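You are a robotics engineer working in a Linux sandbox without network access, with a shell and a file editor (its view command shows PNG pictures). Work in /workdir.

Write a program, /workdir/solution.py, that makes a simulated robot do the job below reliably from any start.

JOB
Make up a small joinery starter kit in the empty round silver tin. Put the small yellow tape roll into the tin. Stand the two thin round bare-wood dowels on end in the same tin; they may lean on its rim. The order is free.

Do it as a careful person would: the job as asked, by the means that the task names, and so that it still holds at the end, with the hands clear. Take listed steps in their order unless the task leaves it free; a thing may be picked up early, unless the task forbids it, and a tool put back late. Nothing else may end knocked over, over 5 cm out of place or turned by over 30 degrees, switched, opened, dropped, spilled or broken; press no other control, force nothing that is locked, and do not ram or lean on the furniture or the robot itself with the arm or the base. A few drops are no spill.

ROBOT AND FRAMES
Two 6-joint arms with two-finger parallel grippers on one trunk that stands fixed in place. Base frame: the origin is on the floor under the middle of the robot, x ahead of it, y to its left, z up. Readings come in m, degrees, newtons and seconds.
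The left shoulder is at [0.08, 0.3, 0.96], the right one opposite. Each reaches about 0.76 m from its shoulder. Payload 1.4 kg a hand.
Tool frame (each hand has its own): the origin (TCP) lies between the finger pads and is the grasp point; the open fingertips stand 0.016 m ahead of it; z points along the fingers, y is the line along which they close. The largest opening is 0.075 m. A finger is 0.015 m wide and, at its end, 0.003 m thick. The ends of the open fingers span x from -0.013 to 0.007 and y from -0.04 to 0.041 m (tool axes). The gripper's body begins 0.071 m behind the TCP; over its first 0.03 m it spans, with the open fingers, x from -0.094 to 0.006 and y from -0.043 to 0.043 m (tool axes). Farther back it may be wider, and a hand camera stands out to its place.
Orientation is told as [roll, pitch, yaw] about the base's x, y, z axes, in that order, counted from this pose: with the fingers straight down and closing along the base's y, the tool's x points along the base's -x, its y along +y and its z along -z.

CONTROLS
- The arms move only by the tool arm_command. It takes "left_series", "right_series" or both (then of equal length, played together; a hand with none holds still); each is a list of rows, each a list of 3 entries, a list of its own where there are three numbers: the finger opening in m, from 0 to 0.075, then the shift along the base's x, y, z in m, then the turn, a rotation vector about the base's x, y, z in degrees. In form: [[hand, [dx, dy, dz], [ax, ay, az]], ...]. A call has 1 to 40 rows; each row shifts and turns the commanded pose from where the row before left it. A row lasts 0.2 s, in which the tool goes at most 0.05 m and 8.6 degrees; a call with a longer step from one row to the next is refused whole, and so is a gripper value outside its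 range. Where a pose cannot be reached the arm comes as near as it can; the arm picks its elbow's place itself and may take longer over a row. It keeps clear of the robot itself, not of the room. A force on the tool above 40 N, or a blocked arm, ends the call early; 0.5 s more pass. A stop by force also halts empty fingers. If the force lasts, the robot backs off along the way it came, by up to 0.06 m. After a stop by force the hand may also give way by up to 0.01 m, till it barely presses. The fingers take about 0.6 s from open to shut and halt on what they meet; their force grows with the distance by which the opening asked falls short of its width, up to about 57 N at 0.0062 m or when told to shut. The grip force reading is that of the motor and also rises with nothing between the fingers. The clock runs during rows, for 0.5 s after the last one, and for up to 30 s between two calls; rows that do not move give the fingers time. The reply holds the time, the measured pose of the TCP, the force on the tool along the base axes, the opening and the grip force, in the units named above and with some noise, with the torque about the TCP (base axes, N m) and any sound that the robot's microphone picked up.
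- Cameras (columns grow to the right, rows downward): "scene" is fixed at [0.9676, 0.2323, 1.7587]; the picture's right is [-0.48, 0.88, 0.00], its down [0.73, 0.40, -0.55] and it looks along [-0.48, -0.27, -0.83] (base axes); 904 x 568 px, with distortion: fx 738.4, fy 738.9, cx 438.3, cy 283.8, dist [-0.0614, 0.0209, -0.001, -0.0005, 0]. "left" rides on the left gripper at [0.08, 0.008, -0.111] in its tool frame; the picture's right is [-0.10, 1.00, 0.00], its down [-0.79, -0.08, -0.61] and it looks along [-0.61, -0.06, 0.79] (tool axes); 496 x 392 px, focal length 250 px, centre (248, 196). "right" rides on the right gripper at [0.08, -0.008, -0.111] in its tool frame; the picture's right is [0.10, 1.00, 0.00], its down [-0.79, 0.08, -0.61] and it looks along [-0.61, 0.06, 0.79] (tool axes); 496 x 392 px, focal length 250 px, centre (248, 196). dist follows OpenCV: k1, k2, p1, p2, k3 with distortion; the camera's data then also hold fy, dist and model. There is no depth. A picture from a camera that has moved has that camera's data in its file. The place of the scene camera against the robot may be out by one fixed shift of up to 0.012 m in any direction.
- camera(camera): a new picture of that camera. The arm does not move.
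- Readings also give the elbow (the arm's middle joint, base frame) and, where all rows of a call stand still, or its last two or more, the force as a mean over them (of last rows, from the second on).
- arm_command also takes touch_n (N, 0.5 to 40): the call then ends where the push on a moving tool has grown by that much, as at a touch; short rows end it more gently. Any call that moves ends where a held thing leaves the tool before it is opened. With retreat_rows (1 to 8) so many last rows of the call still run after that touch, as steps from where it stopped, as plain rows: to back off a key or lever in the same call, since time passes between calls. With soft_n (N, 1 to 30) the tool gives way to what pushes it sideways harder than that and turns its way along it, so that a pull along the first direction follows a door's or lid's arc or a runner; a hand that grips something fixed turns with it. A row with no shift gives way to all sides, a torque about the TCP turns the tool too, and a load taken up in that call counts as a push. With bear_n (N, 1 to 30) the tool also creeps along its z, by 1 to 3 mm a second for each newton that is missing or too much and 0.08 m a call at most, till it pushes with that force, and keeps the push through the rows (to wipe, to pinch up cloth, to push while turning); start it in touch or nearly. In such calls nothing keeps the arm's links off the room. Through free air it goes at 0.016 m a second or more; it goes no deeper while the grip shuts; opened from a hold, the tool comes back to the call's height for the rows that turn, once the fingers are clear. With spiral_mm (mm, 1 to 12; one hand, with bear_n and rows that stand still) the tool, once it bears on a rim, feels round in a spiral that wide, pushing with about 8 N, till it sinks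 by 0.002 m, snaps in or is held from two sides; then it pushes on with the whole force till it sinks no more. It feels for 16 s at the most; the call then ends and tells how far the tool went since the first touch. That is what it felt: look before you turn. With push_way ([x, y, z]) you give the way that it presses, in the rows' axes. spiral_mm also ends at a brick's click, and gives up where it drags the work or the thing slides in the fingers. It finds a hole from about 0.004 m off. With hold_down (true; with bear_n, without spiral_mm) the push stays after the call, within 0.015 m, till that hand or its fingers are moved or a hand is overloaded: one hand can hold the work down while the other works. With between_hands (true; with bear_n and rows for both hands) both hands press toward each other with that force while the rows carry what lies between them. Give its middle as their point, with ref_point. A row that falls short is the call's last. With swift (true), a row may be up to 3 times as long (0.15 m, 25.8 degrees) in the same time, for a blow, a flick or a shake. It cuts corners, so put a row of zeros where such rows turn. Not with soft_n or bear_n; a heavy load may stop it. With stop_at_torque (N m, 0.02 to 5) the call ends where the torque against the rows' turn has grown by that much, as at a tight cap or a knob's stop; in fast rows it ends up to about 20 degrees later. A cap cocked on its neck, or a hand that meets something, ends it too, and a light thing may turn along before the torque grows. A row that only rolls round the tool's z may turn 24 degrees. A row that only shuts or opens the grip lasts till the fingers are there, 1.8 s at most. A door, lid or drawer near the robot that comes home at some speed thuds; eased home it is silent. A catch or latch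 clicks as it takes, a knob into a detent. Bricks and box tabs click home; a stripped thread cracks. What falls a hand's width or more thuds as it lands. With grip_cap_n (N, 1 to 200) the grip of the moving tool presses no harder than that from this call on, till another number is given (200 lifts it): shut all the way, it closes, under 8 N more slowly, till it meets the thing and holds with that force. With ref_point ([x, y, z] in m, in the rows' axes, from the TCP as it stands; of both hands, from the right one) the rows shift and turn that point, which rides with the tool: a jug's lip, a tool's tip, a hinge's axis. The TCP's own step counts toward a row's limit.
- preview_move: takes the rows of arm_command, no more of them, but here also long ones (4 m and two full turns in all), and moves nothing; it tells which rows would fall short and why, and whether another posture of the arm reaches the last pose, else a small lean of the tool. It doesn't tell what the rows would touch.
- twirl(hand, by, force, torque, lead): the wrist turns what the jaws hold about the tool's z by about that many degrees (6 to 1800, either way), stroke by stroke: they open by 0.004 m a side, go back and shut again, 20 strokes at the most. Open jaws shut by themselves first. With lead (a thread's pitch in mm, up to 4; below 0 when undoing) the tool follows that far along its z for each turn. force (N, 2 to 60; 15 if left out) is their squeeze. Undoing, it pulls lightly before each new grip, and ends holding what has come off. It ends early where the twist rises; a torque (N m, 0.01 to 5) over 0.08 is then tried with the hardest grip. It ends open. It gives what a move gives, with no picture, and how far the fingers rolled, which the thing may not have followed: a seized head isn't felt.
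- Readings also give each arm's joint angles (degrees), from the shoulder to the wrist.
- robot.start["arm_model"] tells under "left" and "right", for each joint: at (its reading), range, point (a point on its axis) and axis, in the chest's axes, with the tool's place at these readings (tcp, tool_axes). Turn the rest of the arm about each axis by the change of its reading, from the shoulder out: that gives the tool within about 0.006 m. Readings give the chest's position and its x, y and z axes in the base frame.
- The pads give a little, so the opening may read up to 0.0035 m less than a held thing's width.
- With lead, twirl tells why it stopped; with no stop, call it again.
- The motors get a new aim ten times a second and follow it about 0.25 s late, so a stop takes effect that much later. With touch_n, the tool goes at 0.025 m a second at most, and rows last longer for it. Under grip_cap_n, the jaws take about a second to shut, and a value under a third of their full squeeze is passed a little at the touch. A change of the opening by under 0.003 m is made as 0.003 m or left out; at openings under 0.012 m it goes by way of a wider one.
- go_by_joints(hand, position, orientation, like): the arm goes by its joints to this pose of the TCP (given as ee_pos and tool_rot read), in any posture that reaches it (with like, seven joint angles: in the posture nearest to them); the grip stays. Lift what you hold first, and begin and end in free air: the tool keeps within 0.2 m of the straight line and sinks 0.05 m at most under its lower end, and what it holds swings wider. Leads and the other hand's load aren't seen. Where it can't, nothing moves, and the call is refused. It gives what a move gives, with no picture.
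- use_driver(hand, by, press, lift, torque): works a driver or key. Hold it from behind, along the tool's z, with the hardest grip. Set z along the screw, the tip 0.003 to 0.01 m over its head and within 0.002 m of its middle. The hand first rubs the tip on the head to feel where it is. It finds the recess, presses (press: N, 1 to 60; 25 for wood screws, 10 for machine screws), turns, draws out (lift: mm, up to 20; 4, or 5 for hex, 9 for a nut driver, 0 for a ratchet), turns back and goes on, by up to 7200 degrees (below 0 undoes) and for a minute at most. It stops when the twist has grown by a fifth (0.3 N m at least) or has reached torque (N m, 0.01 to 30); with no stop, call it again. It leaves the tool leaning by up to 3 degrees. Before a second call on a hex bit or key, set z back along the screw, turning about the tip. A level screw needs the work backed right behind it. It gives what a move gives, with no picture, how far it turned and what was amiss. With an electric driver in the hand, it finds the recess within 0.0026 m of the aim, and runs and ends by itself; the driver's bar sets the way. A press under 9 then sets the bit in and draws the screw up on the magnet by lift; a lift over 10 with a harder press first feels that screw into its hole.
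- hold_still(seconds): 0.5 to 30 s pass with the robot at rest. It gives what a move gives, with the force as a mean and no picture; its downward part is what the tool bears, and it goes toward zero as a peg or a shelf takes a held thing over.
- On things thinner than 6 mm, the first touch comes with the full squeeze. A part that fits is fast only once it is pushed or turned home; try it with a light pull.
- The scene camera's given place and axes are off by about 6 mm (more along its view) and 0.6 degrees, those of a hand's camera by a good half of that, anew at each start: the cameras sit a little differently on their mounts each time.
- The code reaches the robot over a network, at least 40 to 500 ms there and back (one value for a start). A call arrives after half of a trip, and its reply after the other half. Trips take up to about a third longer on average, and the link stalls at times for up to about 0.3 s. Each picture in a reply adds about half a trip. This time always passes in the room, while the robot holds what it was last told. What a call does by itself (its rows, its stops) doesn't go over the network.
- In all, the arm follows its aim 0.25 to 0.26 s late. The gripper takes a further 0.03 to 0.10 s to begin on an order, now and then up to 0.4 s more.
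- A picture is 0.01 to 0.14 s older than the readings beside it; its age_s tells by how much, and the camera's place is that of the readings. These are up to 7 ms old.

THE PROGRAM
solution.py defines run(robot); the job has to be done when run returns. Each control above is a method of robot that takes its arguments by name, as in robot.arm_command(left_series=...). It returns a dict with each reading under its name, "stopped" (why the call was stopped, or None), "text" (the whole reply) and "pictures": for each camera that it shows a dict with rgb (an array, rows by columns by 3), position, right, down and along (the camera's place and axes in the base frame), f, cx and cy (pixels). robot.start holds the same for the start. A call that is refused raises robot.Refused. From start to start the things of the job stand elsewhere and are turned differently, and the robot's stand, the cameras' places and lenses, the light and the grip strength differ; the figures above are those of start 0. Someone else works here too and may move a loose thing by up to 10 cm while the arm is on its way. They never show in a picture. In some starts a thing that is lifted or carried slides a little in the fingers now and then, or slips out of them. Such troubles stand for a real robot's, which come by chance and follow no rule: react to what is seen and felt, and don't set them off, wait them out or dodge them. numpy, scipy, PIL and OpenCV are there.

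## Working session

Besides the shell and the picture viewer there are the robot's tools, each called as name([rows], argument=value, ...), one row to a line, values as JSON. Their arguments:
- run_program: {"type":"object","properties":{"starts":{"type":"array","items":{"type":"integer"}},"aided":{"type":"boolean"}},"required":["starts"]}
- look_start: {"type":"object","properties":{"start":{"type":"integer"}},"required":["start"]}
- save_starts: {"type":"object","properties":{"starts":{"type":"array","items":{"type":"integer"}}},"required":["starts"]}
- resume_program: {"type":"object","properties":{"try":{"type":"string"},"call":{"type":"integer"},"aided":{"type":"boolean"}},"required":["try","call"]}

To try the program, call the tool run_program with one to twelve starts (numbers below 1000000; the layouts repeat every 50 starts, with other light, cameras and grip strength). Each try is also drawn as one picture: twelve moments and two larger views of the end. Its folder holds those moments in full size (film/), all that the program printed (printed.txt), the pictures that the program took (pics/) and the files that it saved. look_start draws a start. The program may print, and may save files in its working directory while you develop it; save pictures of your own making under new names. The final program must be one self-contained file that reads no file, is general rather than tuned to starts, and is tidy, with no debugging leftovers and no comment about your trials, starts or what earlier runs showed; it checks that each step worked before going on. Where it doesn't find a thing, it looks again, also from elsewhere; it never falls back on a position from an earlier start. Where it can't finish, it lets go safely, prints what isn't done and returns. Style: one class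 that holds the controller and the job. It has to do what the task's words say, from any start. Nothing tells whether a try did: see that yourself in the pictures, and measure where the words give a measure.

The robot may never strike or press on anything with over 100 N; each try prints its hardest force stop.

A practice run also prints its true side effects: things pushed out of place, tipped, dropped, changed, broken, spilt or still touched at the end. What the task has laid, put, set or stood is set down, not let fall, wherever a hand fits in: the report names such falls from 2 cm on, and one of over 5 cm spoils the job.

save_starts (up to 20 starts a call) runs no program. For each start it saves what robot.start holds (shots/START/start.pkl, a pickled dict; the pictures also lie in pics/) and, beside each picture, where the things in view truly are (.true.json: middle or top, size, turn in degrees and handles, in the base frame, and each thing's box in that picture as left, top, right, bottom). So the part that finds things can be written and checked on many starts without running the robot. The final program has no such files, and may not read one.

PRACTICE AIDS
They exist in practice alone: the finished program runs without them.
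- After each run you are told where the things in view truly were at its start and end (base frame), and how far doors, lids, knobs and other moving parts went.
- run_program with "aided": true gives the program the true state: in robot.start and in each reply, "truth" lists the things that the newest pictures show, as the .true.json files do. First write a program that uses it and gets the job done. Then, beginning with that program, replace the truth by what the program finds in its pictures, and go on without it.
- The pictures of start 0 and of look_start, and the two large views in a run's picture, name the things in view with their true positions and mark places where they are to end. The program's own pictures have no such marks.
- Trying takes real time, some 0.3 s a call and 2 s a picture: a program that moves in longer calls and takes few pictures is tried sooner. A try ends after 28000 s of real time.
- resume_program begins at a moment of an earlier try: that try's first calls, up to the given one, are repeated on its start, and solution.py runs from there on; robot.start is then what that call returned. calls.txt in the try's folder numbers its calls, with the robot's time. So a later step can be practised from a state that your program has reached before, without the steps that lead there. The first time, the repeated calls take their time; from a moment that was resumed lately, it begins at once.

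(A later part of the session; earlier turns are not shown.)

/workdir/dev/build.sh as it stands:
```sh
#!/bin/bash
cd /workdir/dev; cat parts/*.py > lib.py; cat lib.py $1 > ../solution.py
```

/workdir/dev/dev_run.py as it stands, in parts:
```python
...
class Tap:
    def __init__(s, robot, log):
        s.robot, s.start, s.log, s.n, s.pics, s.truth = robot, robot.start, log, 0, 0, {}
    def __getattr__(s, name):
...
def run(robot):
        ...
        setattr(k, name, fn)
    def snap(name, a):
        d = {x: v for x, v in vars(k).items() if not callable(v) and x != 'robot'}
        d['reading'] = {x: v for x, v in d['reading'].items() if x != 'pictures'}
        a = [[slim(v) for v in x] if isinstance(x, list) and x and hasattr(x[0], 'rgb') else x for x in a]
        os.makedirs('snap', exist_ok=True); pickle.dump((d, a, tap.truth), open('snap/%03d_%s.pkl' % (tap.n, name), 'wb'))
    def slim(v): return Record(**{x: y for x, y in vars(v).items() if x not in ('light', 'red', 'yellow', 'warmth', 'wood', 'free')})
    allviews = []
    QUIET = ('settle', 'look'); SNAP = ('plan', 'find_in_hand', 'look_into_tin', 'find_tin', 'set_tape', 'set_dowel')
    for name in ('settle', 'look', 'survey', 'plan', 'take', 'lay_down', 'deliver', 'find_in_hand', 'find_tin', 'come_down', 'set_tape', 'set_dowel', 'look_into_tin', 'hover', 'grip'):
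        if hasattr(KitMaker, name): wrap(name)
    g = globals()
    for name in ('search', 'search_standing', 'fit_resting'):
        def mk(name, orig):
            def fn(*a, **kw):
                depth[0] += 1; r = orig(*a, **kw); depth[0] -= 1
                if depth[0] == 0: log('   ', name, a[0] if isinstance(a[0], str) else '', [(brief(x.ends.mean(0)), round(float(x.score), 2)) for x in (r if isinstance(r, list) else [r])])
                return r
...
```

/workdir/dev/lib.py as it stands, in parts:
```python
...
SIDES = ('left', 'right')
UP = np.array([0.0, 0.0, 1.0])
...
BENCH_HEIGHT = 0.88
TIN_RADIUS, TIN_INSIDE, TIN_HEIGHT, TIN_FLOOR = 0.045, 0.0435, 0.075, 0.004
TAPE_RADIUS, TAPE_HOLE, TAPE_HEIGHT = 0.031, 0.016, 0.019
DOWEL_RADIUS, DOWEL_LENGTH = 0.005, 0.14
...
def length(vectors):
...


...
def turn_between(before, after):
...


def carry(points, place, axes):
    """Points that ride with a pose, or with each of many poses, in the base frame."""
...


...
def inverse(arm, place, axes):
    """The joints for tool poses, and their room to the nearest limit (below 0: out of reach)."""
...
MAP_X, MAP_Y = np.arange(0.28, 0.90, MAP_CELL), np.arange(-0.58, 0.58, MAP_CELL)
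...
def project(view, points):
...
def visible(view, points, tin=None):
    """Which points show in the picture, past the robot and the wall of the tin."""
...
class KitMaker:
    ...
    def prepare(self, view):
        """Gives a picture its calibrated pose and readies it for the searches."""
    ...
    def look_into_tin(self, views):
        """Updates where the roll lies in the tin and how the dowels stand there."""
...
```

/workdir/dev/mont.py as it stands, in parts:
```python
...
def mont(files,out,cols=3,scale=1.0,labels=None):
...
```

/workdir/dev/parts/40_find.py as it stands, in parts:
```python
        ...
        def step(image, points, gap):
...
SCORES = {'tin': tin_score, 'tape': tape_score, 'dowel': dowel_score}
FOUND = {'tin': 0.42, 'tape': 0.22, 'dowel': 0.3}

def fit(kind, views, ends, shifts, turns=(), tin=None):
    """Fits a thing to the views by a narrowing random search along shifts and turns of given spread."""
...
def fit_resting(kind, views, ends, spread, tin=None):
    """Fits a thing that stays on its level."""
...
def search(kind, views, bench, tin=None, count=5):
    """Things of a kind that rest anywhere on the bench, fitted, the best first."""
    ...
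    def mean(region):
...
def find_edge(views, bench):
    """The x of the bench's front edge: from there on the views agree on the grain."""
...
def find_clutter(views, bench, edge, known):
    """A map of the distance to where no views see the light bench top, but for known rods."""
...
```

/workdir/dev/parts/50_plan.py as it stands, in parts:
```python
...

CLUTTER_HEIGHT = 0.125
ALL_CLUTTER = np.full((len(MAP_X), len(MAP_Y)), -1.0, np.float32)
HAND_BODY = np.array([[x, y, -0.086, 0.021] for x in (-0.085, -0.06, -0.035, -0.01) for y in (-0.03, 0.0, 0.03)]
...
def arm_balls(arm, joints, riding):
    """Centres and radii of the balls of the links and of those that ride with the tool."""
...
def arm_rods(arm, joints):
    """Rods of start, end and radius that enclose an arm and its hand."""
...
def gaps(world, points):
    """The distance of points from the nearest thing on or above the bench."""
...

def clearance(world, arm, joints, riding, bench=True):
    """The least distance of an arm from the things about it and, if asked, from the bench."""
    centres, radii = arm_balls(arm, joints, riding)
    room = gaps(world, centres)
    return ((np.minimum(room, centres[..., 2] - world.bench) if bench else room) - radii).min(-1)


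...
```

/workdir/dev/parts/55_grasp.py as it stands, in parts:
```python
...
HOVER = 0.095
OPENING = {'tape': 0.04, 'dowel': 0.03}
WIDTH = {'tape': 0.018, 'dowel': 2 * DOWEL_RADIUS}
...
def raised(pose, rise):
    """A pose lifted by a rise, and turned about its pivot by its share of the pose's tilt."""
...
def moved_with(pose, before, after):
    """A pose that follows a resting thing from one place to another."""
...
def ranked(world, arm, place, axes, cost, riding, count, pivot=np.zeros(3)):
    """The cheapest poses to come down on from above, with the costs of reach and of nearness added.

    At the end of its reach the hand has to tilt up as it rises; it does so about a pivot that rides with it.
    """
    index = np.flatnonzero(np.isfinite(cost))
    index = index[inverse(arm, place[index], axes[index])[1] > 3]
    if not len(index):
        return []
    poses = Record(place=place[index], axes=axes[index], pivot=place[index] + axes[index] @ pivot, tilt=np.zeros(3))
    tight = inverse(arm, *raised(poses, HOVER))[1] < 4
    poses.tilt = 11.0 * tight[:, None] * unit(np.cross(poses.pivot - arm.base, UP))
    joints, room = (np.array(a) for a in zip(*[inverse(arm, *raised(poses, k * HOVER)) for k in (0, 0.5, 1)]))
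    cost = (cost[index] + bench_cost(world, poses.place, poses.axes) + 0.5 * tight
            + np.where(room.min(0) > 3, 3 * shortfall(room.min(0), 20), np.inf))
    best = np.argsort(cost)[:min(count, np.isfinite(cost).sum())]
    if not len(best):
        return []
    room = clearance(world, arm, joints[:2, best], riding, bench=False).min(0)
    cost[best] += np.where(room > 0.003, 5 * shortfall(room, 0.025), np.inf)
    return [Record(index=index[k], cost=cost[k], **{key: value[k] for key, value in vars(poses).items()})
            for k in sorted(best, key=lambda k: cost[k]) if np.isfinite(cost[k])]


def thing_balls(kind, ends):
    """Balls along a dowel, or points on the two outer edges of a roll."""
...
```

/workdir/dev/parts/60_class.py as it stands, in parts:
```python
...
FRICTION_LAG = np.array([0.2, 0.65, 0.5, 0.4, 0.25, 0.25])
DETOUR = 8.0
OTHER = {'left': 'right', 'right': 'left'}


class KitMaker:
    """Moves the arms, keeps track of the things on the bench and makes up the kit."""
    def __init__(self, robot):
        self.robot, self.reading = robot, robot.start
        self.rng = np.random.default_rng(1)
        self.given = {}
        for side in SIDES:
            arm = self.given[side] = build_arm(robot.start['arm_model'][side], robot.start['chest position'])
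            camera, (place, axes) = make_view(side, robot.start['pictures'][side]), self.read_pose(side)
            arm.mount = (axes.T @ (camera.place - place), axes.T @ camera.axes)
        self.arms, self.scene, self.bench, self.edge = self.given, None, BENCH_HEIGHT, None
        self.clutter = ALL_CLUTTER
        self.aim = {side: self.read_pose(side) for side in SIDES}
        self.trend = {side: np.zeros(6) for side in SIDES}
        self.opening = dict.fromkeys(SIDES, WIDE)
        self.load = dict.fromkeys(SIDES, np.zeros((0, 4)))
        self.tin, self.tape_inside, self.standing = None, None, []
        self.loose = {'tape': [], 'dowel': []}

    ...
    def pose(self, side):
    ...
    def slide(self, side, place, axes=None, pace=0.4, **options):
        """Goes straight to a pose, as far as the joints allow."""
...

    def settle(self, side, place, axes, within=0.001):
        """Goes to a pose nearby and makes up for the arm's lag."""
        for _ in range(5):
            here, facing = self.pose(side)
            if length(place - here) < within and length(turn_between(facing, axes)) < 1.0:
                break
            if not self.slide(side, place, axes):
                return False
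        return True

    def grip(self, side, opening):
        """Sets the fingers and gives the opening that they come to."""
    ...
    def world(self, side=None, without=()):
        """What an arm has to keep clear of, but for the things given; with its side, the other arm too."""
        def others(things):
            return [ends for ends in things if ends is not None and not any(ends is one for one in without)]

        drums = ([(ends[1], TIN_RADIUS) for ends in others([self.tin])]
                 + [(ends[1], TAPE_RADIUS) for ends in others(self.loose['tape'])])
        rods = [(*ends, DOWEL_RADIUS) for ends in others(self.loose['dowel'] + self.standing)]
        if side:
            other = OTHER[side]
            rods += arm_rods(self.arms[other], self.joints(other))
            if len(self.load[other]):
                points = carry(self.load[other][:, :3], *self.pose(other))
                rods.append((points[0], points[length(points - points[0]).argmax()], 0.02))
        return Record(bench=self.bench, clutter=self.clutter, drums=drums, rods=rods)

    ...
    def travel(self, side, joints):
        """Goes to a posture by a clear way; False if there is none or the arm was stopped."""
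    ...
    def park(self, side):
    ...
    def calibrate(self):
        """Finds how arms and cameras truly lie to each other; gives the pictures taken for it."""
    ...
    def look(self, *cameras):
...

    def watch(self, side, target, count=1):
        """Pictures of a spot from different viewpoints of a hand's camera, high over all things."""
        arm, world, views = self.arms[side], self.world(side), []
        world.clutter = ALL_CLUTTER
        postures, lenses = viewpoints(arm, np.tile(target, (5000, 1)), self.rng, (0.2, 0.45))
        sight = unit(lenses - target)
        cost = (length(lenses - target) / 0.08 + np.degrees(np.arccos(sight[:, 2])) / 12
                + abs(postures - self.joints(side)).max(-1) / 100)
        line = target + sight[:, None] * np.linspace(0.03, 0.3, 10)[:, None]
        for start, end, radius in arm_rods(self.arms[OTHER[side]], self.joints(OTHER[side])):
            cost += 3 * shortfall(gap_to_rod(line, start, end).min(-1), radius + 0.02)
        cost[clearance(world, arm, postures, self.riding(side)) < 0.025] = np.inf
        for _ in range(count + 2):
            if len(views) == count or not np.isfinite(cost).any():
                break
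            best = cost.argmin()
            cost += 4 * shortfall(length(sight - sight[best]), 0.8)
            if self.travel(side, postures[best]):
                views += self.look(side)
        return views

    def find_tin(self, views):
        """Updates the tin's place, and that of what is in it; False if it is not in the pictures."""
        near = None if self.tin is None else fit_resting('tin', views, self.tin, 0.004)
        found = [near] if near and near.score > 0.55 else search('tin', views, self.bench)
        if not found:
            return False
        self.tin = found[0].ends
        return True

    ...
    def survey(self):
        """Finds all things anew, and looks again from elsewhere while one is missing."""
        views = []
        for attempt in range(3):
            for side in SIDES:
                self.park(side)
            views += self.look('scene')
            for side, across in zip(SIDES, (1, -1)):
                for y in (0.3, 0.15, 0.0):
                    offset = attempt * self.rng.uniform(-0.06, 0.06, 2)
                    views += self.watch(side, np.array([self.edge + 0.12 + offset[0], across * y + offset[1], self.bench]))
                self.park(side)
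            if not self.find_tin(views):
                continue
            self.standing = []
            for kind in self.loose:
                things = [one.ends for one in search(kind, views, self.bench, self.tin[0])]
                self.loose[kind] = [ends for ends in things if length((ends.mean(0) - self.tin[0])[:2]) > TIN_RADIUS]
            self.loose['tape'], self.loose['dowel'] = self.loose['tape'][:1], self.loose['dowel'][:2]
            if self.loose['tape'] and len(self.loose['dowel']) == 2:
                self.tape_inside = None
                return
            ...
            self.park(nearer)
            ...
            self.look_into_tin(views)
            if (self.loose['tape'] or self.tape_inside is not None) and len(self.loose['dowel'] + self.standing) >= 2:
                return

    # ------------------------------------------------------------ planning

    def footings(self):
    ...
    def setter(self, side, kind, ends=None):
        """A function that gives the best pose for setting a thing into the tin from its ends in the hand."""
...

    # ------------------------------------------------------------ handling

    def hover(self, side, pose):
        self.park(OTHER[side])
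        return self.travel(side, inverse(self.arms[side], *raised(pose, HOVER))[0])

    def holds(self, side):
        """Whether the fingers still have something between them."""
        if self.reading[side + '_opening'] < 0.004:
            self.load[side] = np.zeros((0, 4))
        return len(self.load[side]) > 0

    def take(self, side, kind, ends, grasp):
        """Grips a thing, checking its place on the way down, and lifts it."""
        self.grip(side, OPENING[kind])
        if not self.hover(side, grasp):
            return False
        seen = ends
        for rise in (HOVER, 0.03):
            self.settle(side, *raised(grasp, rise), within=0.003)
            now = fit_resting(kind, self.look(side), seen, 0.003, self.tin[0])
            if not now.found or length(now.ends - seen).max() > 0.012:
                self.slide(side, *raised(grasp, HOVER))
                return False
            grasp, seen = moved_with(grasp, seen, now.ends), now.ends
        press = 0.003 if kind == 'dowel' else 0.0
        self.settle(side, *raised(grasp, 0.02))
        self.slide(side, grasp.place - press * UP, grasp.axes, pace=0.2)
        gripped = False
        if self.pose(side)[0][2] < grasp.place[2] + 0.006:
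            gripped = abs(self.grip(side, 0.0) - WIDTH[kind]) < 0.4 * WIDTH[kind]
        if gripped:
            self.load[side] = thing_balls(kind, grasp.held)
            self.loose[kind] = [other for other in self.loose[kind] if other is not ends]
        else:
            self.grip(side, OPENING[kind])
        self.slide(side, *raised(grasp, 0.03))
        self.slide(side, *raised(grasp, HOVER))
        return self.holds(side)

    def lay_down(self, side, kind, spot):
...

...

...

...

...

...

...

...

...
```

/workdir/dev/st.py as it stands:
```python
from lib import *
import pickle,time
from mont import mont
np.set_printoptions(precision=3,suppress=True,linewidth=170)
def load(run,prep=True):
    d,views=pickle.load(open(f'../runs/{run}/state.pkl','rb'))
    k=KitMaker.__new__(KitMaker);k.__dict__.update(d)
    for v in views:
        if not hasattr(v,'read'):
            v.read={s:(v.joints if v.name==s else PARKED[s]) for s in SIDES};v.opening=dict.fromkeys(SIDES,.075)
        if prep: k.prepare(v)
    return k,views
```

```bash
cd /workdir/dev; sed -n '/> take #224/,/> survey/p' ../runs/006_start7/trace.txt | cut -c1-200 | head -70;  sed -n '/> take #327/,/> deliver/p' ../runs/006_start7/trace.txt | cut -c1-200 | head -50
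```

```text
> take #224 right tape [[0.505,-0.293,0.883],[0.505,-0.293,0.902]] R(cost=0,key=[-1,22],held=[[0.005,0.022,0.022],[-0.003,0.022,0.005]])
> grip #224 right 0.04
  #225 t351 r 3 [0.1695, -0.5375, 1.0427] F [1.1, -0.6, 1.5] op 0.0399 0.1  
< grip #225 0.0399 cpu 0.0
> hover #225 right R(cost=0,key=[-1,22],held=[[0.005,0.022,0.022],[-0.003,0.022,0.005]])
  #226 t354 r 11 [0.4923, -0.3085, 1.0013] F [-8.8, -1.0, -4.4] op 0.0399 0.0  
< hover #226 True cpu 0.0
  settled [-1.2, -2.3, 1.3] [ 0.3 -0.6  0.3]
  #227 pic right tape[0.504,-0.29,0.889] t0 tin[0.477,-0.112,0.918] t0 dowel[0.435,0.143,0.885] t0 dowel[0.576,0.069,0.885] t0
    fit_resting tape [('[0.505,-0.293,0.892]', 0.69)]
  #228 t356 r 5 [0.4958, -0.3065, 0.939] F [-0.5, -0.7, 0.9] op 0.0399 0.1  
  #229 t357 r 1 [0.4928, -0.3067, 0.9317] F [6.0, 0.4, 2.6] op 0.0399 0.1  
  #230 t358 r 1 [0.4916, -0.3063, 0.9287] F [0.0, -0.6, 0.0] op 0.0399 0.0  
  #231 t358 r 1 [0.4919, -0.3066, 0.9317] F [1.5, 1.0, -0.1] op 0.0399 0.0  
  #232 t359 r 1 [0.4931, -0.3059, 0.9366] F [2.8, -0.2, -1.3] op 0.0399 0.0  
  settled [0.4, 0.8, 1.6] [-0.  -0.3  0.1]
  #233 pic right tape[0.504,-0.29,0.889] t0 tin[0.477,-0.112,0.918] t0 dowel[0.435,0.143,0.885] t0 dowel[0.576,0.069,0.885] t0
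    fit_resting tape [('[0.506,-0.293,0.892]', 0.71)]
  #234 t360 r 1 [0.4954, -0.3063, 0.9327] F [3.8, 0.0, 3.7] op 0.0399 0.0  
  #235 t361 r 1 [0.4947, -0.3059, 0.9293] F [0.7, 0.4, 0.9] op 0.0399 0.0  
  #236 t362 r 1 [0.4937, -0.306, 0.9248] F [0.9, -0.4, 2.7] op 0.0399 0.1  
  settled [-0.6, 0.2, -0.2] [ 0.2 -0.   0. ]
  #237 t363 r 3 [0.494, -0.3059, 0.9029] F [-3.5, -1.1, -0.5] op 0.0399 0.3  
> grip #237 right 0
  #238 t365 r 3 [0.4942, -0.3059, 0.903] F [0.3, -1.0, 0.7] op 0.0153 51.1  
< grip #238 0.0153 cpu 0.0
  #239 t366 r 2 [0.4902, -0.3074, 0.9216] F [6.4, 0.8, -1.5] op 0.0153 51.4  
  #240 t368 r 5 [0.4978, -0.3065, 1.0077] F [1.5, 0.0, 0.5] op 0.0153 51.0  
< take #240 True cpu 0.2
> deliver #240 right tape [[0.005,0.022,0.022],[-0.003,0.022,0.005]]
> hover #240 right R(cost=2.825,fall=0.01611,room=0.00669)
  #241 t371 r 15 [0.4836, -0.1243, 1.0284] F [-8.9, -5.3, -5.3] op 0.0153 50.9  
< hover #241 True cpu 0.0
  #242 t378 l 29 [0.3898, 0.0116, 1.0971] F [-3.3, 5.0, -3.6] op 0.075 0.0  
  #243 t379 l 1 [0.3898, 0.0115, 1.0972] F [-2.5, 2.6, -2.8] op 0.075 0.1  
  #244 pic left tape[0.476,-0.112,1.007] t17 tin[0.477,-0.112,0.918] t0 dowel[0.435,0.143,0.885] t0 dowel[0.576,0.069,0.885] t0
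  #245 t385 l 28 [0.3798, -0.0132, 1.0632] F [5.9, -4.0, 2.2] op 0.075 0.1  
  #246 t386 l 1 [0.38, -0.0126, 1.0626] F [2.6, -3.0, 1.5] op 0.075 0.0  
  #247 pic left tape[0.476,-0.112,1.007] t17 tin[0.477,-0.112,0.918] t0 dowel[0.435,0.143,0.885] t0 dowel[0.576,0.069,0.885] t0
  #248 pic scene tape[0.476,-0.112,1.007] t17 tin[0.477,-0.112,0.918] t0 dowel[0.435,0.143,0.885] t0 dowel[0.576,0.069,0.885] t0
  #249 pic right tape[0.476,-0.112,1.007] t17 tin[0.477,-0.112,0.918] t0 dowel[0.435,0.143,0.885] t0 dowel[0.576,0.069,0.885] t0
> find_tin #249 
    fit_resting tin [('[0.477,-0.115,0.92]', 0.61)]
< find_tin #249 True cpu 0.1
> find_in_hand #249 right tape [[0.005,0.022,0.022],[-0.003,0.022,0.005]]
< find_in_hand #249 [[0.003,0.022,0.021],[-0.003,0.023,0.003]] cpu 1.0
> set_tape #249 right [[0.003,0.022,0.021],[-0.003,0.023,0.003]] R(cost=2.941,fall=0.01696,room=0.006894)
> come_down #249 right R(cost=2.941,fall=0.01696,room=0.006894)
  #250 t389 r 1 [0.4855, -0.1196, 1.0267] F [5.5, 2.5, 3.3] op 0.0153 51.6  
  #251 t390 r 1 [0.4851, -0.1199, 1.0225] F [6.8, 4.7, 3.9] op 0.0153 50.8  
  #252 t391 r 1 [0.4851, -0.1202, 1.0224] F [3.9, 2.0, 2.2] op 0.0153 51.3  
  #253 t391 r 1 [0.4847, -0.1204, 1.0236] F [-3.8, -3.3, -3.4] op 0.0153 50.9  
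  #254 t392 r 1 [0.4854, -0.1205, 1.0257] F [7.6, 4.1, 4.3] op 0.0153 51.1  
  settled [0.5, 0.3, 0.4] [ 0.1 -0.1  0.1]
  #255 t394 r 3 [0.4845, -0.1208, 0.9884] F [8.5, 5.2, 3.4] op 0.0153 50.6  
  #256 t394 r 1 [0.4843, -0.12, 0.99] F [8.7, 4.0, 2.5] op 0.0153 50.7  
  settled [-0.4, 0.6, -0.2] [-0.1  0.   0. ]
  #257 t395 r 2 [0.4839, -0.1207, 0.9606] F [5.4, 3.3, 1.0] op 0.0153 51.0  
  settled [-0.6, -0.2, 0.3] [-0.1 -0.2 -0. ]
  #258 t397 r 4 [0.4852, -0.121, 0.9372] F [-3.7, -1.3, -0.2] op 0.0153 51.3  
< come_down #258 0.006845 cpu 0.0
> grip #258 right 0.0233
  #259 t398 r 3 [0.485, -0.1205, 0.9372] F [0.4, 0.2, 0.5] op 0.0234 0.1  
< grip #259 0.0234 cpu 0.0
  #260 t399 r 2 [0.4842, -0.12, 0.9586] F [-3.0, -2.6, -2.6] op 0.0234 0.0  
  #261 t400 r 2 [0.4844, -0.121, 0.9928] F [-4.5, -3.4, -2.7] op 0.0234 0.0  
  #262 t402 r 3 [0.4852, -0.1205, 1.0247] F [-6.2, -4.3, -3.7] op 0.0234 0.1  
< set_tape #262 True cpu 0.0
< deliver #262 True cpu 1.5
> survey #262 
> take #327 left dowel [[0.373,0.108,0.888],[0.498,0.172,0.888]] R(cost=0.5684,key=[0,16,0.115],held=[[0.112,0.0,-0.019],[-0.023,0.0,0.019]])
> grip #327 left 0.03
  #328 t508 l 3 [0.1591, 0.5135, 1.0306] F [0.5, 2.4, 1.9] op 0.0297 0.0  
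< grip #328 0.0297 cpu 0.0
> hover #328 left R(cost=0.5684,key=[0,16,0.115],held=[[0.112,0.0,-0.019],[-0.023,0.0,0.019]])
  #329 t512 l 14 [0.4729, 0.1708, 0.9873] F [-7.0, 3.3, -3.5] op 0.0297 0.1  
< hover #329 True cpu 0.0
  #330 t512 l 1 [0.476, 0.1684, 0.9866] F [-3.7, 2.2, -1.1] op 0.0297 0.1  
  settled [1.2, -0.2, 0.4] [-0.2 -0.2 -0.1]
  #331 pic left tape[0.479,-0.11,0.893] t0 tin[0.477,-0.112,0.918] t0 dowel[0.435,0.143,0.885] t0 dowel[0.576,0.069,0.885] t0
    fit_resting dowel [('[0.437,0.139,0.888]', 0.98)]
  #332 t514 l 4 [0.4751, 0.1674, 0.9287] F [0.6, 0.4, 2.0] op 0.0297 0.1  
  #333 t515 l 1 [0.4762, 0.1672, 0.9226] F [-7.5, 1.9, -0.3] op 0.0297 0.0  
  settled [0.6, -0.9, -1.4] [ 0.2 -0.1  0.2]
  #334 pic left tape[0.479,-0.11,0.893] t0 tin[0.477,-0.112,0.918] t0 dowel[0.435,0.143,0.885] t0 dowel[0.576,0.069,0.885] t0
    fit_resting dowel [('[0.44,0.141,0.888]', 0.95)]
  #335 t516 l 1 [0.4755, 0.1687, 0.9122] F [-8.9, 3.0, -2.0] op 0.0297 0.0  
  #336 t517 l 1 [0.4788, 0.1686, 0.9146] F [0.8, -0.2, 0.8] op 0.0297 0.0  
  settled [0.6, -0.3, 0.3] [ 0.1 -0.  -0.2]
  #337 t518 l 3 [0.4807, 0.1688, 0.8946] F [3.3, -1.3, 1.4] op 0.0297 0.1  
> grip #337 left 0
  #338 t520 l 3 [0.4803, 0.169, 0.8941] F [-3.3, 0.4, -0.1] op 0.0084 51.1  
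< grip #338 0.0084 cpu 0.0
  #339 t521 l 2 [0.478, 0.1699, 0.9112] F [-0.1, -0.2, -1.7] op 0.0099 0.1  
  #340 t522 l 5 [0.4798, 0.1678, 0.9855] F [0.0, 0.4, -2.6] op 0.0084 51.1  
< take #340 True cpu 0.1
> deliver #340 left dowel [[0.112,0.0,-0.019],[-0.023,0.0,0.019]]
```

```bash
cd /workdir/dev; python - <<'E'
def sub(p,pairs):
    s=open(p).read()
    for a,b in pairs:
        assert s.count(a)==1,(p,a,s.count(a))
        s=s.replace(a,b)
    open(p,'w').write(s)
sub('parts/40_find.py',[
("FOUND = {'tin': 0.42, 'tape': 0.22, 'dowel': 0.3}","FOUND = {'tin': 0.58, 'tape': 0.25, 'dowel': 0.45}"),
])
sub('parts/50_plan.py',[
('''def clearance(world, arm, joints, riding, bench=True):
    """The least distance of an arm from the things about it and, if asked, from the bench."""
    centres, radii = arm_balls(arm, joints, riding)
    room = gaps(world, centres)
    return ((np.minimum(room, centres[..., 2] - world.bench) if bench else room) - radii).min(-1)
''','''def clearance(world, arm, joints, riding, floor=TRANSIT_FLOOR):
    """The least distance of an arm from the things about it and from a level over the bench."""
    centres, radii = arm_balls(arm, joints, riding)
    above = np.maximum(centres[..., 2] - world.bench - floor, world.edge - centres[..., 0])
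    return (np.minimum(gaps(world, centres), above) - radii).min(-1)
'''),
("CLUTTER_HEIGHT = 0.125\n","CLUTTER_HEIGHT, TRANSIT_FLOOR = 0.125, 0.06\n"),
])
sub('parts/55_grasp.py',[("riding, bench=False)","riding, floor=-1.0)")])
p='parts/60_class.py';s=open(p).read()
s=s[:s.index("    # ------------------------------------------------------------ handling")]+'''    # ------------------------------------------------------------ handling

    def hover(self, side, pose):
        self.park(OTHER[side])
        return self.travel(side, inverse(self.arms[side], *raised(pose, HOVER))[0])

    def lift(self, side, pose):
        for rise in (0.03, HOVER):
            self.slide(side, *raised(pose, rise))

    def lower(self, side, pose, rises, press=0.0):
        """Comes down to a pose in stages; False if something holds the hand up."""
        for rise in rises:
            if self.settle(side, *raised(pose, rise)) > 0.008:
                return False
        for _ in range(2):
            self.slide(side, pose.place - press * UP, pose.axes, pace=0.2)
            short = self.pose(side)[0][2] - pose.place[2]
            if short < 0.004 - press / 2 or short > 0.01:
                break
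        return short < 0.007

    def holds(self, side):
        """Whether the fingers still have something between them."""
        if self.reading[side + '_opening'] < 0.004:
            self.load[side] = EMPTY
        return len(self.load[side]) > 0

    def release(self, side, opening):
        self.grip(side, opening)
        self.load[side] = EMPTY

    def take(self, side, kind, ends, grasp):
        """Grips a thing, checking its place and that of the tin on the way down, and lifts it."""
        self.grip(side, OPENING[kind])
        if not self.hover(side, grasp):
            return False
        tin, seen, views = self.tin, ends, self.look('scene', side)
        if self.find_tin(views) and length(self.tin[0] - tin[0]) > 0.01:
            return False
        for rise in (0.03, None):
            now = fit_resting(kind, views[-1:], seen, 0.003, self.tin[0])
            if not now.found or length(now.ends - seen).max() > 0.012:
                self.slide(side, *raised(grasp, HOVER))
                return False
            grasp, seen = moved_with(grasp, seen, now.ends), now.ends
            if rise:
                self.settle(side, *raised(grasp, rise))
                views = self.look(side)
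        if (self.lower(side, grasp, [0.02], press=0.003 if kind == 'dowel' else 0.0)
                and abs(self.grip(side, 0.0) - WIDTH[kind]) < 0.4 * WIDTH[kind]):
            self.load[side] = thing_balls(kind, grasp.held)
            self.loose[kind] = [other for other in self.loose[kind] if other is not ends]
        else:
            self.grip(side, OPENING[kind])
        self.lift(side, grasp)
        return self.holds(side)

    def lay_down(self, side, kind, spots):
        """Sets what the hand holds on the first of the spots that it gets down to, and lets go."""
        for spot in spots:
            if self.holds(side) and self.hover(side, spot):
                if self.lower(side, spot, [0.02], press=0.001):
                    self.release(side, OPENING[kind])
                self.lift(side, spot)
        if self.holds(side):
            raise RuntimeError(f'the {kind} could not be set down')

    def find_in_hand(self, side, kind, held, views):
        """The ends of a held thing in the tool frame, where the pictures show it; else None."""
        place, axes = self.pose(side)
        fits = [fit(kind, views, carry(held, place, axes), axes.T * np.array([[0.004], [0.001], [0.004]]) * wide,
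                    axes.T * np.array([[1.0], [4.0], [1.0]]) * wide, self.tin[0]) for wide in (1, 3)]
        best = max(fits, key=lambda one: one.score)
        return (best.ends - place) @ axes if best.found else None

    def deliver(self, side, kind, held):
        """Brings a held thing over the tin, looks at both and sets it in, unless it finds no way to."""
        near = None
        for _ in range(6):
            setting = self.setter(side, kind)(held, near)
            if setting is None or not self.holds(side):
                return
            if not self.hover(side, setting):
                continue
            place, near = self.pose(side)
            target = (carry(held, place, near).mean(0) + self.tin[0]) / 2
            lowered = arm_rods(self.arms[side], inverse(self.arms[side], setting.place, setting.axes)[0])
            views = self.watch(OTHER[side], target, 2, lowered) + self.look('scene', side)
            if not self.holds(side) or not self.find_tin(views):
                continue
            seen = self.find_in_hand(side, kind, held, views)
            if seen is None:
                continue
            held, self.load[side] = seen, thing_balls(kind, seen)
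            setting = self.setter(side, kind)(held, near)
            if setting is None:
                return
            above = raised(setting, HOVER)
            if length(above[0] - place) < 0.04 and length(turn_between(near, above[1])) < 20:
                self.set_in(side, kind, held, setting)

    def set_in(self, side, kind, held, setting):
        """Lowers a thing into the tin and lets go only if it is down there."""
        down = self.lower(side, setting, [HOVER, 0.06, 0.03]) and self.holds(side)
        if down and kind == 'dowel':
            seen = self.find_in_hand(side, kind, held, self.look('scene', *SIDES))
            ends = carry(held if seen is None else seen, *self.pose(side))
            down = ends[0, 2] < self.bench + TIN_FLOOR + 0.01
            self.standing += [ends] * bool(down)
        if down:
            self.release(side, self.reading[side + '_opening'] + (0.008 if kind == 'tape' else 0.016))
        for rise in (0.03, 0.06, HOVER):
            if self.pose(side)[0][2] < raised(setting, rise)[0][2]:
                self.slide(side, *raised(setting, rise))

    # ------------------------------------------------------------ the job

    def get_ready(self):
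        views = self.calibrate()
        self.edge = find_edge(views, self.bench)
        self.survey()
        known = [(*ends, radius) for things, radius in
                 [([self.tin], TIN_RADIUS), (self.loose['tape'], TAPE_RADIUS), (self.loose['dowel'], DOWEL_RADIUS)]
                 for ends in things]
        self.clutter = find_clutter(views, self.bench, self.edge, known)

    def work(self):
        """Brings the roll and then the dowels to the tin, with a new look at all things after each step."""
        for _ in range(14):
            kind = 'tape' if self.loose['tape'] else 'dowel'
            plan = min([self.plan(kind, ends) for ends in self.loose[kind]], key=lambda plan: plan.cost, default=None)
            if plan is None or not np.isfinite(plan.cost):
                return
            if self.take(plan.side, kind, plan.ends, plan.grasp):
                if not plan.aside:
                    self.deliver(plan.side, kind, plan.grasp.held)
                if self.holds(plan.side):
                    spots = [plan.aside] if plan.aside else []
                    self.lay_down(plan.side, kind, spots + self.spots(plan.side, kind, plan.grasp, plan.ends)[:3])
            self.survey()

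    def make_kit(self):
        try:
            self.get_ready()
            self.work()
        except RuntimeError as error:
            print('Stopped:', error)
        for side in SIDES:
            self.park(side)
        if self.tape_inside is None:
            print('Not done: the tape roll is not in the tin.')
        if len(self.standing) < 2:
            print(f'Not done: {len(self.standing)} of the 2 dowels stand in the tin.')


def run(robot):
    KitMaker(robot).make_kit()
'''
open(p,'w').write(s)
sub(p,[
("DETOUR = 8.0\n","DETOUR = 8.0\nEMPTY = np.zeros((0, 4))\n"),
("dict.fromkeys(SIDES, np.zeros((0, 4)))","dict.fromkeys(SIDES, EMPTY)"),
("self.given, None, BENCH_HEIGHT, None","self.given, None, BENCH_HEIGHT, MAP_X[0]"),
("Record(bench=self.bench, clutter=self.clutter,","Record(bench=self.bench, edge=self.edge, clutter=self.clutter,"),
('''    def settle(self, side, place, axes, within=0.001):
        """Goes to a pose nearby and makes up for the arm's lag."""
        for _ in range(5):
            here, facing = self.pose(side)
            if length(place - here) < within and length(turn_between(facing, axes)) < 1.0:
                break
            if not self.slide(side, place, axes):
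                return False
        return True
''','''    def settle(self, side, place, axes):
        """Goes to a pose nearby, makes up for the arm's lag and gives the distance that is left."""
        for _ in range(3):
            here, facing = self.pose(side)
            if length((place - here) * [1, 1, 0.4]) < 0.002 and length(turn_between(facing, axes)) < 1.0:
                break
            if not self.slide(side, place, axes):
                break
        return length(place - self.pose(side)[0])
'''),
("def watch(self, side, target, count=1):","def watch(self, side, target, count=1, avoid=()):"),
("        world.clutter = ALL_CLUTTER\n","        world.clutter = ALL_CLUTTER\n        world.rods += avoid\n"),
("found = [near] if near and near.score > 0.55 else search('tin', views, self.bench)","found = [near] if near and near.found else search('tin', views, self.bench)"),
('''        self.tin = found[0].ends
        return True''','''        if self.tin is not None:
            shift = found[0].ends[0] - self.tin[0]
            if length(shift) > 0.004:
                self.standing = [ends + shift for ends in self.standing]
                self.tape_inside = None if self.tape_inside is None else self.tape_inside + shift
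        self.tin = found[0].ends
        return True'''),
('''and len(self.loose['dowel'] + self.standing) >= 2:
                return
''','''and len(self.loose['dowel'] + self.standing) >= 2:
                return
        if self.tin is None:
            raise RuntimeError('the tin was not found')
'''),
])
sub('dev_run.py',[
("s.robot, s.start, s.log,","s.Refused = robot.Refused; s.robot, s.start, s.log,"),
("'set_tape', 'set_dowel')\n    for name in ('settle', 'look', 'survey', 'plan', 'take', 'lay_down', 'deliver', 'find_in_hand', 'find_tin', 'come_down', 'set_tape', 'set_dowel', 'look_into_tin', 'hover', 'grip')","'set_in')\n    for name in ('settle', 'look', 'survey', 'plan', 'take', 'lay_down', 'deliver', 'find_in_hand', 'find_tin', 'lower', 'set_in', 'look_into_tin', 'hover')"),
])
E
./build.sh dev_run.py; python -c "import lib"
```

```text
(no output)
```

run_program(starts=[7,1], aided=true)

```text
start 7: the program ran to its end; ended at 1032 s after 363 calls; force stops 0; side effects: none; picture: runs/010_start7/film.png
truly, at the start (base frame, m): insulating tape middle [0.504, -0.29, 0.889], turned 127.0 degrees; scrap tin middle [0.477, -0.112, 0.918], turned -111.0 degrees; beech dowel middle [0.435, 0.143, 0.885], turned -152.0 degrees; beech dowel middle [0.576, 0.069, 0.885], turned 125.0 degrees; pencil middle [0.445, -0.45, 0.884], turned -90.0 degrees; blast gate middle [0.419, 0.53, 0.64], slid to 0.0 (shut 0.0, open 0.07); meter switch middle [0.695, -0.359, 0.91], slid to 0.0 (shut 0.0, open 0.012); moisture meter middle [0.695, -0.406, 0.893], turned -90.0 degrees
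truly, at the end (base frame, m): insulating tape middle [0.473, -0.117, 0.893], turned 165.0 degrees; scrap tin middle [0.477, -0.112, 0.918], turned -111.0 degrees; beech dowel middle [0.502, -0.12, 0.942], turned 172.0 degrees; beech dowel middle [0.444, -0.124, 0.949], turned 174.0 degrees; pencil middle [0.445, -0.45, 0.884], turned -90.0 degrees
truly, parts that move: blast gate slides from 0 (shut) to 70 (open) mm: 0 at the start, 0 to 0 on the way, 0 at the end; meter switch slides from 0 (shut) to 12 (open) mm: 0 at the start, 0 to 0 on the way, 0 at the end; fence lock turns from 0 (shut) to 90 (open) degrees: 0 at the start, 0 to 0 on the way, 0 at the end; sander fence slides from 0 (shut) to 60 (open) mm: 0 at the start, 0 to 0 on the way, 0 at the end; sanding disc turns from 0 (shut) to 360 (open) degrees: 0 at the start, 0 to 0 on the way, 0 at the end
Not done: the tape roll is not in the tin.
Not done: 0 of the 2 dowels stand in the tin.
cpu 106 in False standing 0

start 1: the program ran to its end; ended at 808 s after 296 calls; force stops 0; side effects: none; picture: runs/010_start1/film.png
truly, at the start (base frame, m): insulating tape middle [0.565, -0.138, 0.889], turned 79.0 degrees; scrap tin middle [0.47, -0.008, 0.918], turned 61.0 degrees; beech dowel middle [0.586, 0.274, 0.885], turned 68.0 degrees; beech dowel middle [0.401, 0.177, 0.885], turned 72.0 degrees; pencil middle [0.445, -0.4, 0.884], turned -90.0 degrees; blast gate middle [0.419, 0.58, 0.64], slid to 0.0 (shut 0.0, open 0.07); meter switch middle [0.695, -0.309, 0.91], slid to 0.0 (shut 0.0, open 0.012); moisture meter middle [0.695, -0.356, 0.893], turned -90.0 degrees
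truly, at the end (base frame, m): insulating tape middle [0.466, -0.007, 0.893], turned 38.0 degrees; scrap tin middle [0.47, -0.008, 0.918], turned 61.0 degrees; beech dowel middle [0.476, 0.021, 0.945], turned -96.0 degrees; beech dowel middle [0.467, -0.036, 0.943], turned 97.0 degrees; pencil middle [0.445, -0.4, 0.884], turned -90.0 degrees
truly, parts that move: blast gate slides from 0 (shut) to 70 (open) mm: 0 at the start, 0 to 0 on the way, 0 at the end; meter switch slides from 0 (shut) to 12 (open) mm: 0 at the start, 0 to 0 on the way, 0 at the end; sanding disc turns from 0 (shut) to 360 (open) degrees: 0 at the start, 0 to 0 on the way, 0 at the end; fence lock turns from 0 (shut) to 90 (open) degrees: 0 at the start, 0 to 0 on the way, 0 at the end; sander fence slides from 0 (shut) to 60 (open) mm: 0 at the start, 0 to 0 on the way, 0 at the end
Not done: the tape roll is not in the tin.
Not done: 1 of the 2 dowels stand in the tin.
cpu 90 in False standing 1
```

View /workdir/runs/010_start7/film.png

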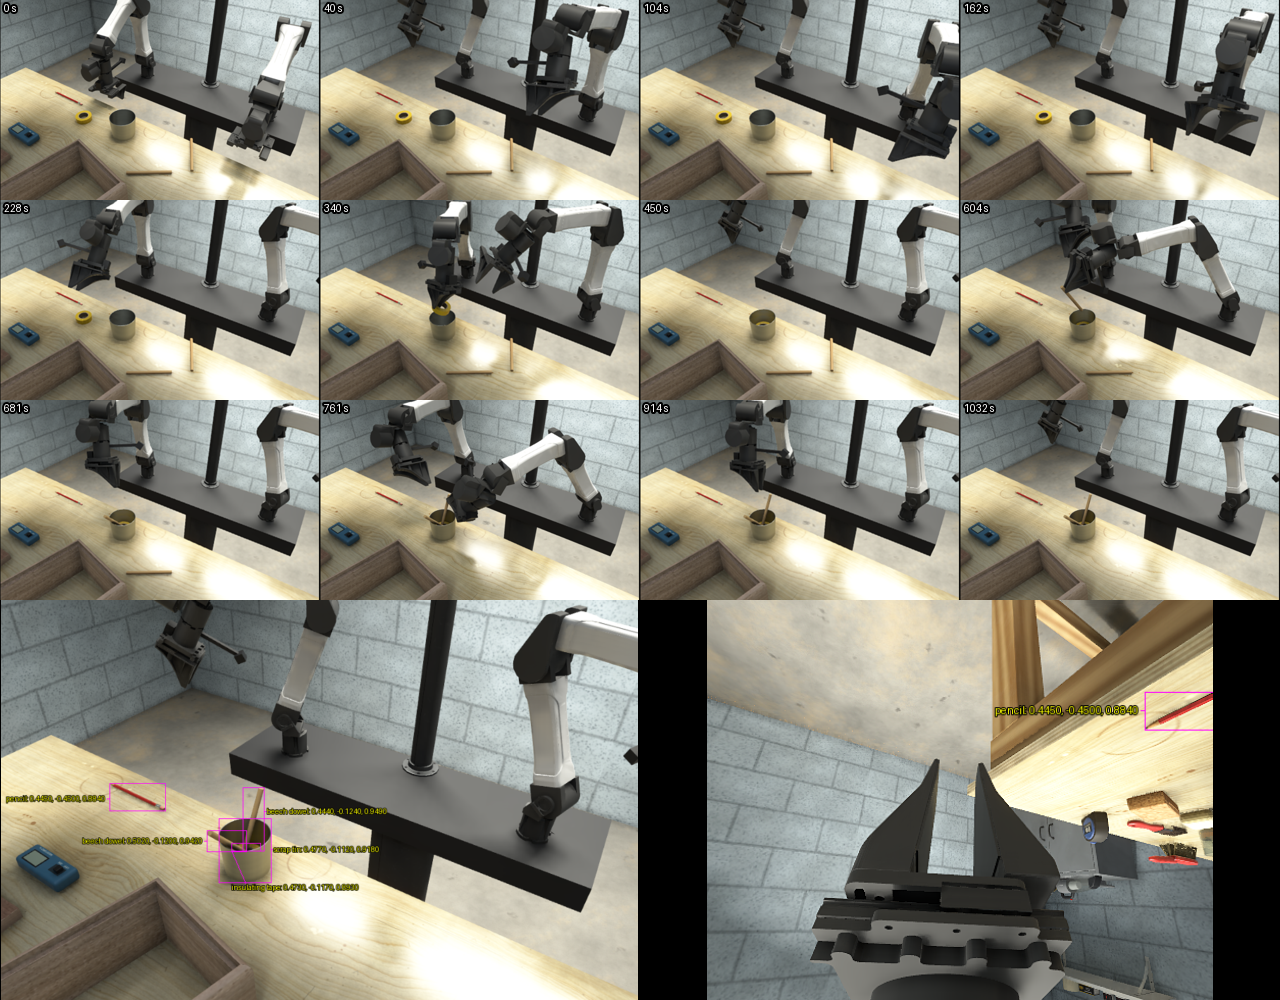

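```bash
cd /workdir/dev; cat > tr.sh <<'E'
#!/bin/bash
# short trace of a run
grep -v '^  #\|^  settled\|^> hover\|^< hover.*True\|find_tin\|^> find_in\|^> look_into\|^< look_into\|^> survey\|^> lower\|^> plan' ../runs/$1/trace.txt | sed 's/R(cost=/R(/g' | cut -c1-${2:-230}
E
chmod +x tr.sh; ./tr.sh 010_start7 330
```

```text
    search tin [('[0.475,-0.114,0.921]', 0.81)]
    search tape [('[0.503,-0.292,0.893]', 0.51)]
    search dowel [('[0.434,0.14,0.888]', 0.82), ('[0.574,0.067,0.888]', 0.78)]
< survey #107 tin [0.475,-0.114,0.883] tape ['[0.503,-0.292,0.883]'] in None lying ['[0.434,0.14,0.888]', '[0.574,0.067,0.888]'] standing [] cpu 6
< plan #107 R(2.45,side=right,grasp=R(0.3086,key=[-1,32],held=[[0.008,0.022,0.021],[-0.002,0.022,0.005]]),aside=None) cpu 0.9
> take #107 right tape [[0.503,-0.292,0.883],[0.503,-0.292,0.902]] R(0.3086,key=[-1,32],held=[[0.008,0.022,0.021],[-0.002,0.022,0.005]])
    fit_resting tin [('[0.477,-0.112,0.921]', 0.81)]
    fit_resting tape [('[0.503,-0.291,0.893]', 0.67)]
    fit_resting tape [('[0.504,-0.292,0.893]', 0.7)]
< lower #115 True cpu 0.0
< take #118 True cpu 0.3
> deliver #118 right tape [[0.008,0.022,0.021],[-0.002,0.022,0.005]]
    fit_resting tin [('[0.476,-0.116,0.921]', 0.79)]
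< find_in_hand #126 [[0.008,0.023,0.021],[-0.002,0.023,0.004]] cpu 1.1
> set_in #126 right tape [[0.008,0.023,0.021],[-0.002,0.023,0.004]] R(2.679,fall=0.01148,room=0.004946)
< lower #130 True cpu 0.0
< set_in #134 None cpu 0.0
< deliver #134 None cpu 1.9
    fit_resting tin [('[0.476,-0.116,0.921]', 0.82)]
    search tape []
    search dowel [('[0.434,0.14,0.888]', 0.83), ('[0.574,0.066,0.888]', 0.75)]
    search_standing  []
< survey #160 tin [0.476,-0.116,0.883] tape [] in [-4.7, -3.7, 4.0] lying ['[0.434,0.14,0.888]', '[0.574,0.066,0.888]'] standing [] cpu 6
< plan #160 R(0.8772,side=left,grasp=R(0.5684,key=[0,16,0.115],held=[[0.112,0.0,-0.019],[-0.023,0.0,0.019]]),aside=None) cpu 0.3
< plan #160 R(1.687,side=left,grasp=R(1.257,key=[180,24,0.126],held=[[-0.114,-0.0,0.064],[0.014,-0.0,0.008]]),aside=None) cpu 0.2
> take #160 left dowel [[0.372,0.108,0.888],[0.496,0.172,0.888]] R(0.5684,key=[0,16,0.115],held=[[0.112,0.0,-0.019],[-0.023,0.0,0.019]])
    fit_resting tin [('[0.477,-0.116,0.921]', 0.87)]
    fit_resting dowel [('[0.436,0.139,0.888]', 0.97)]
    fit_resting dowel [('[0.438,0.14,0.888]', 0.95)]
< lower #169 True cpu 0.0
! #171 stopped in row 5 (left hand): the held thing left the tool; the commanded pose is now the measured one {'stopped in row 5 (left hand)': 'the held thing left the tool; the commanded pose is now the measured one'}
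< take #172 False cpu 0.2
    fit_resting tin [('[0.476,-0.116,0.921]', 0.77)]
    search tape []
    search dowel [('[0.573,0.066,0.888]', 0.71), ('[0.436,0.13,0.888]', 0.66)]
    search_standing  []
< survey #197 tin [0.476,-0.116,0.883] tape [] in [-2.6, -5.9, 4.0] lying ['[0.573,0.066,0.888]', '[0.436,0.13,0.888]'] standing [] cpu 7
< plan #197 R(1.737,side=left,grasp=R(1.247,key=[180,24,0.126],held=[[-0.114,0.0,0.064],[0.014,0.0,0.008]]),aside=None) cpu 0.2
< plan #197 R(0.8707,side=left,grasp=R(0.5684,key=[0,16,0.115],held=[[0.112,-0.0,-0.019],[-0.023,-0.0,0.019]]),aside=None) cpu 0.3
> take #197 left dowel [[0.374,0.098,0.888],[0.499,0.162,0.888]] R(0.5684,key=[0,16,0.115],held=[[0.112,-0.0,-0.019],[-0.023,-0.0,0.019]])
    fit_resting tin [('[0.477,-0.116,0.921]', 0.87)]
    fit_resting dowel [('[0.438,0.131,0.888]', 0.97)]
    fit_resting dowel [('[0.441,0.133,0.888]', 0.93)]
< lower #207 True cpu 0.0
< take #210 True cpu 0.2
> deliver #210 left dowel [[0.112,-0.0,-0.019],[-0.023,-0.0,0.019]]
    fit_resting tin [('[0.476,-0.113,0.921]', 0.86)]
< find_in_hand #218 [[0.115,0.002,-0.022],[-0.02,-0.001,0.017]] cpu 0.3
> set_in #218 left dowel [[0.115,0.002,-0.022],[-0.02,-0.001,0.017]] R(0.5018)
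< lower #222 True cpu 0.0
< find_in_hand #225 [[0.127,-0.001,-0.025],[-0.01,-0.002,0.003]] cpu 0.3
< set_in #229 None cpu 0.4
< deliver #229 None cpu 1.5
    fit_resting tin [('[0.476,-0.114,0.921]', 0.82)]
    search tape [('[0.472,-0.119,0.893]', 0.37)]
    search dowel [('[0.575,0.065,0.888]', 0.82), ('[0.881,0.249,0.888]', 0.51)]
    search_standing  [('[0.499,-0.122,0.945]', 0.53)]
< survey #255 tin [0.476,-0.114,0.883] tape [] in [-5.6, -5.1, 4.0] lying ['[0.575,0.065,0.888]', '[0.881,0.249,0.888]'] standing [([-18.1, -1.4, 5.7], 37)] cpu 7
< plan #255 R(6.754,side=left,grasp=R(1.17,key=[180,40,0.115],held=[[-0.087,0.0,0.088],[0.02,0.0,-0.002]]),aside=None) cpu 0.6
< plan #255 R(inf) cpu 0.2
> take #255 left dowel [[0.615,0.008,0.888],[0.535,0.122,0.888]] R(1.17,key=[180,40,0.115],held=[[-0.087,0.0,0.088],[0.02,0.0,-0.002]])
    fit_resting tin [('[0.477,-0.118,0.921]', 0.78)]
    fit_resting dowel [('[0.575,0.062,0.888]', 0.71)]
    fit_resting dowel [('[0.573,0.065,0.888]', 0.71)]
< lower #265 True cpu 0.0
< take #268 True cpu 0.3
> deliver #268 left dowel [[-0.087,0.0,0.088],[0.02,0.0,-0.002]]
    fit_resting tin [('[0.476,-0.114,0.921]', 0.8)]
< find_in_hand #276 [[-0.09,0.002,0.089],[0.013,-0.001,-0.006]] cpu 0.4
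> set_in #276 left dowel [[-0.09,0.002,0.089],[0.013,-0.001,-0.006]] R(6.069)
< lower #281 True cpu 0.0
< find_in_hand #284 [[-0.093,0.004,0.084],[0.015,-0.002,-0.005]] cpu 0.3
< set_in #288 None cpu 0.4
< deliver #288 None cpu 2.2
    fit_resting tin [('[0.477,-0.116,0.921]', 0.79)]
    search tape []
    search dowel []
    search_standing  []
    fit_resting tin [('[0.476,-0.115,0.921]', 0.78)]
    search tape []
    search dowel []
    search_standing  []
    fit_resting tin [('[0.476,-0.115,0.921]', 0.77)]
    search tape []
    search dowel []
    search_standing  []
< survey #363 tin [0.476,-0.115,0.883] tape [] in None lying [] standing [] cpu 35
```

```bash
cd /workdir/dev; cat >> st.py <<'E'
def snap(run,name):
    import glob
    f=sorted(glob.glob(f'../runs/{run}/snap/{name}*.pkl'))[0]
    d,a,tr=pickle.load(open(f,'rb'))
    k=KitMaker.__new__(KitMaker);k.__dict__.update(d)
    a=[[k.prepare(v) for v in x] if isinstance(x,list) and x and hasattr(x[0],'rgb') else x for x in a]
    return k,a,tr
def crop(v,c3,rad=0.1,n=320,draw=(),img=None):
    c=project(v,c3); r=rad*v.focal[0]/length(v.place-c3); s=n/2/r
    M=np.array([[s,0,n/2-c[0]*s],[0,s,n/2-c[1]*s]])
    im=cv2.warpAffine(v.rgb[...,::-1].copy() if img is None else img,M,(n,n),flags=cv2.INTER_CUBIC)
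    for pts,col in draw:
        for p in project(v,pts)@M[:,:2].T+M[:,2]: cv2.circle(im,tuple(int(x) for x in p.round()),1,col,-1)
    return im
def seeing(views,c3): return [v for v in views if visible(v,c3[None])[0]]
E
ls ../runs/010_start7/snap ../runs/010_start1/snap | tr '\n' ' '; cat > t12.py <<'E'
from st import *
import glob
ims=[]
for run in ('010_start7','010_start1'):
    f=sorted(glob.glob(f'../runs/{run}/snap/*look_into_tin.pkl'))[-3]
    k,a,tr=snap(run,f.split('/')[-1][:-4])
    vs=seeing(a[0],k.tin[1]);print(len(vs),[t for t in tr if 'dowel' in t['name']])
    ims+=[crop(v,k.tin[1]) for v in (vs[:1]+vs[-5:])]
mont(ims,'m.png',4)
E
OMP_NUM_THREADS=1 python t12.py
```

```text
../runs/010_start1/snap: 078_find_tin.pkl 078_plan.pkl 082_find_tin.pkl 097_find_in_hand.pkl 097_find_tin.pkl 097_set_in.pkl 126_find_tin.pkl 133_look_into_tin.pkl 133_plan.pkl 138_find_tin.pkl 153_find_in_hand.pkl 153_find_tin.pkl 153_set_in.pkl 160_find_in_hand.pkl 184_find_tin.pkl 191_look_into_tin.pkl 191_plan.pkl 196_find_tin.pkl 214_find_in_hand.pkl 214_find_tin.pkl 214_set_in.pkl 221_find_in_hand.pkl 244_find_tin.pkl 251_look_into_tin.pkl 266_find_tin.pkl 273_look_into_tin.pkl 289_find_tin.pkl 296_look_into_tin.pkl  ../runs/010_start7/snap: 107_find_tin.pkl 107_plan.pkl 111_find_tin.pkl 126_find_in_hand.pkl 126_find_tin.pkl 126_set_in.pkl 153_find_tin.pkl 160_look_into_tin.pkl 160_plan.pkl 164_find_tin.pkl 190_find_tin.pkl 197_look_into_tin.pkl 197_plan.pkl 201_find_tin.pkl 218_find_in_hand.pkl 218_find_tin.pkl 218_set_in.pkl 225_find_in_hand.pkl 248_find_tin.pkl 255_look_into_tin.pkl 255_plan.pkl 259_find_tin.pkl 276_find_in_hand.pkl 276_find_tin.pkl 276_set_in.pkl 284_find_in_hand.pkl 308_find_tin.pkl 315_look_into_tin.pkl 330_find_tin.pkl 337_look_into_tin.pkl 356_find_tin.pkl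 363_look_into_tin.pkl 8 [{'name': 'beech dowel', 'centre': [0.502, -0.12, 0.942], 'size': [0.14, 0.01, 0.01], 'yaw': 172.0, 'tilt': 104, 'foot_top_z': [0.883, 1.002]}, {'name': 'beech dowel', 'centre': [0.444, -0.124, 0.949], 'size': [0.14, 0.01, 0.01], 'yaw': 174.0, 'tilt': 87, 'foot_top_z': [0.884, 1.015]}]
6 [{'name': 'beech dowel', 'centre': [0.476, 0.021, 0.945], 'size': [0.14, 0.01, 0.01], 'yaw': -96.0, 'tilt': 77, 'foot_top_z': [0.883, 1.007]}, {'name': 'beech dowel', 'centre': [0.467, -0.036, 0.943], 'size': [0.14, 0.01, 0.01], 'yaw': 97.0, 'tilt': 54, 'foot_top_z': [0.884, 1.002]}]
```

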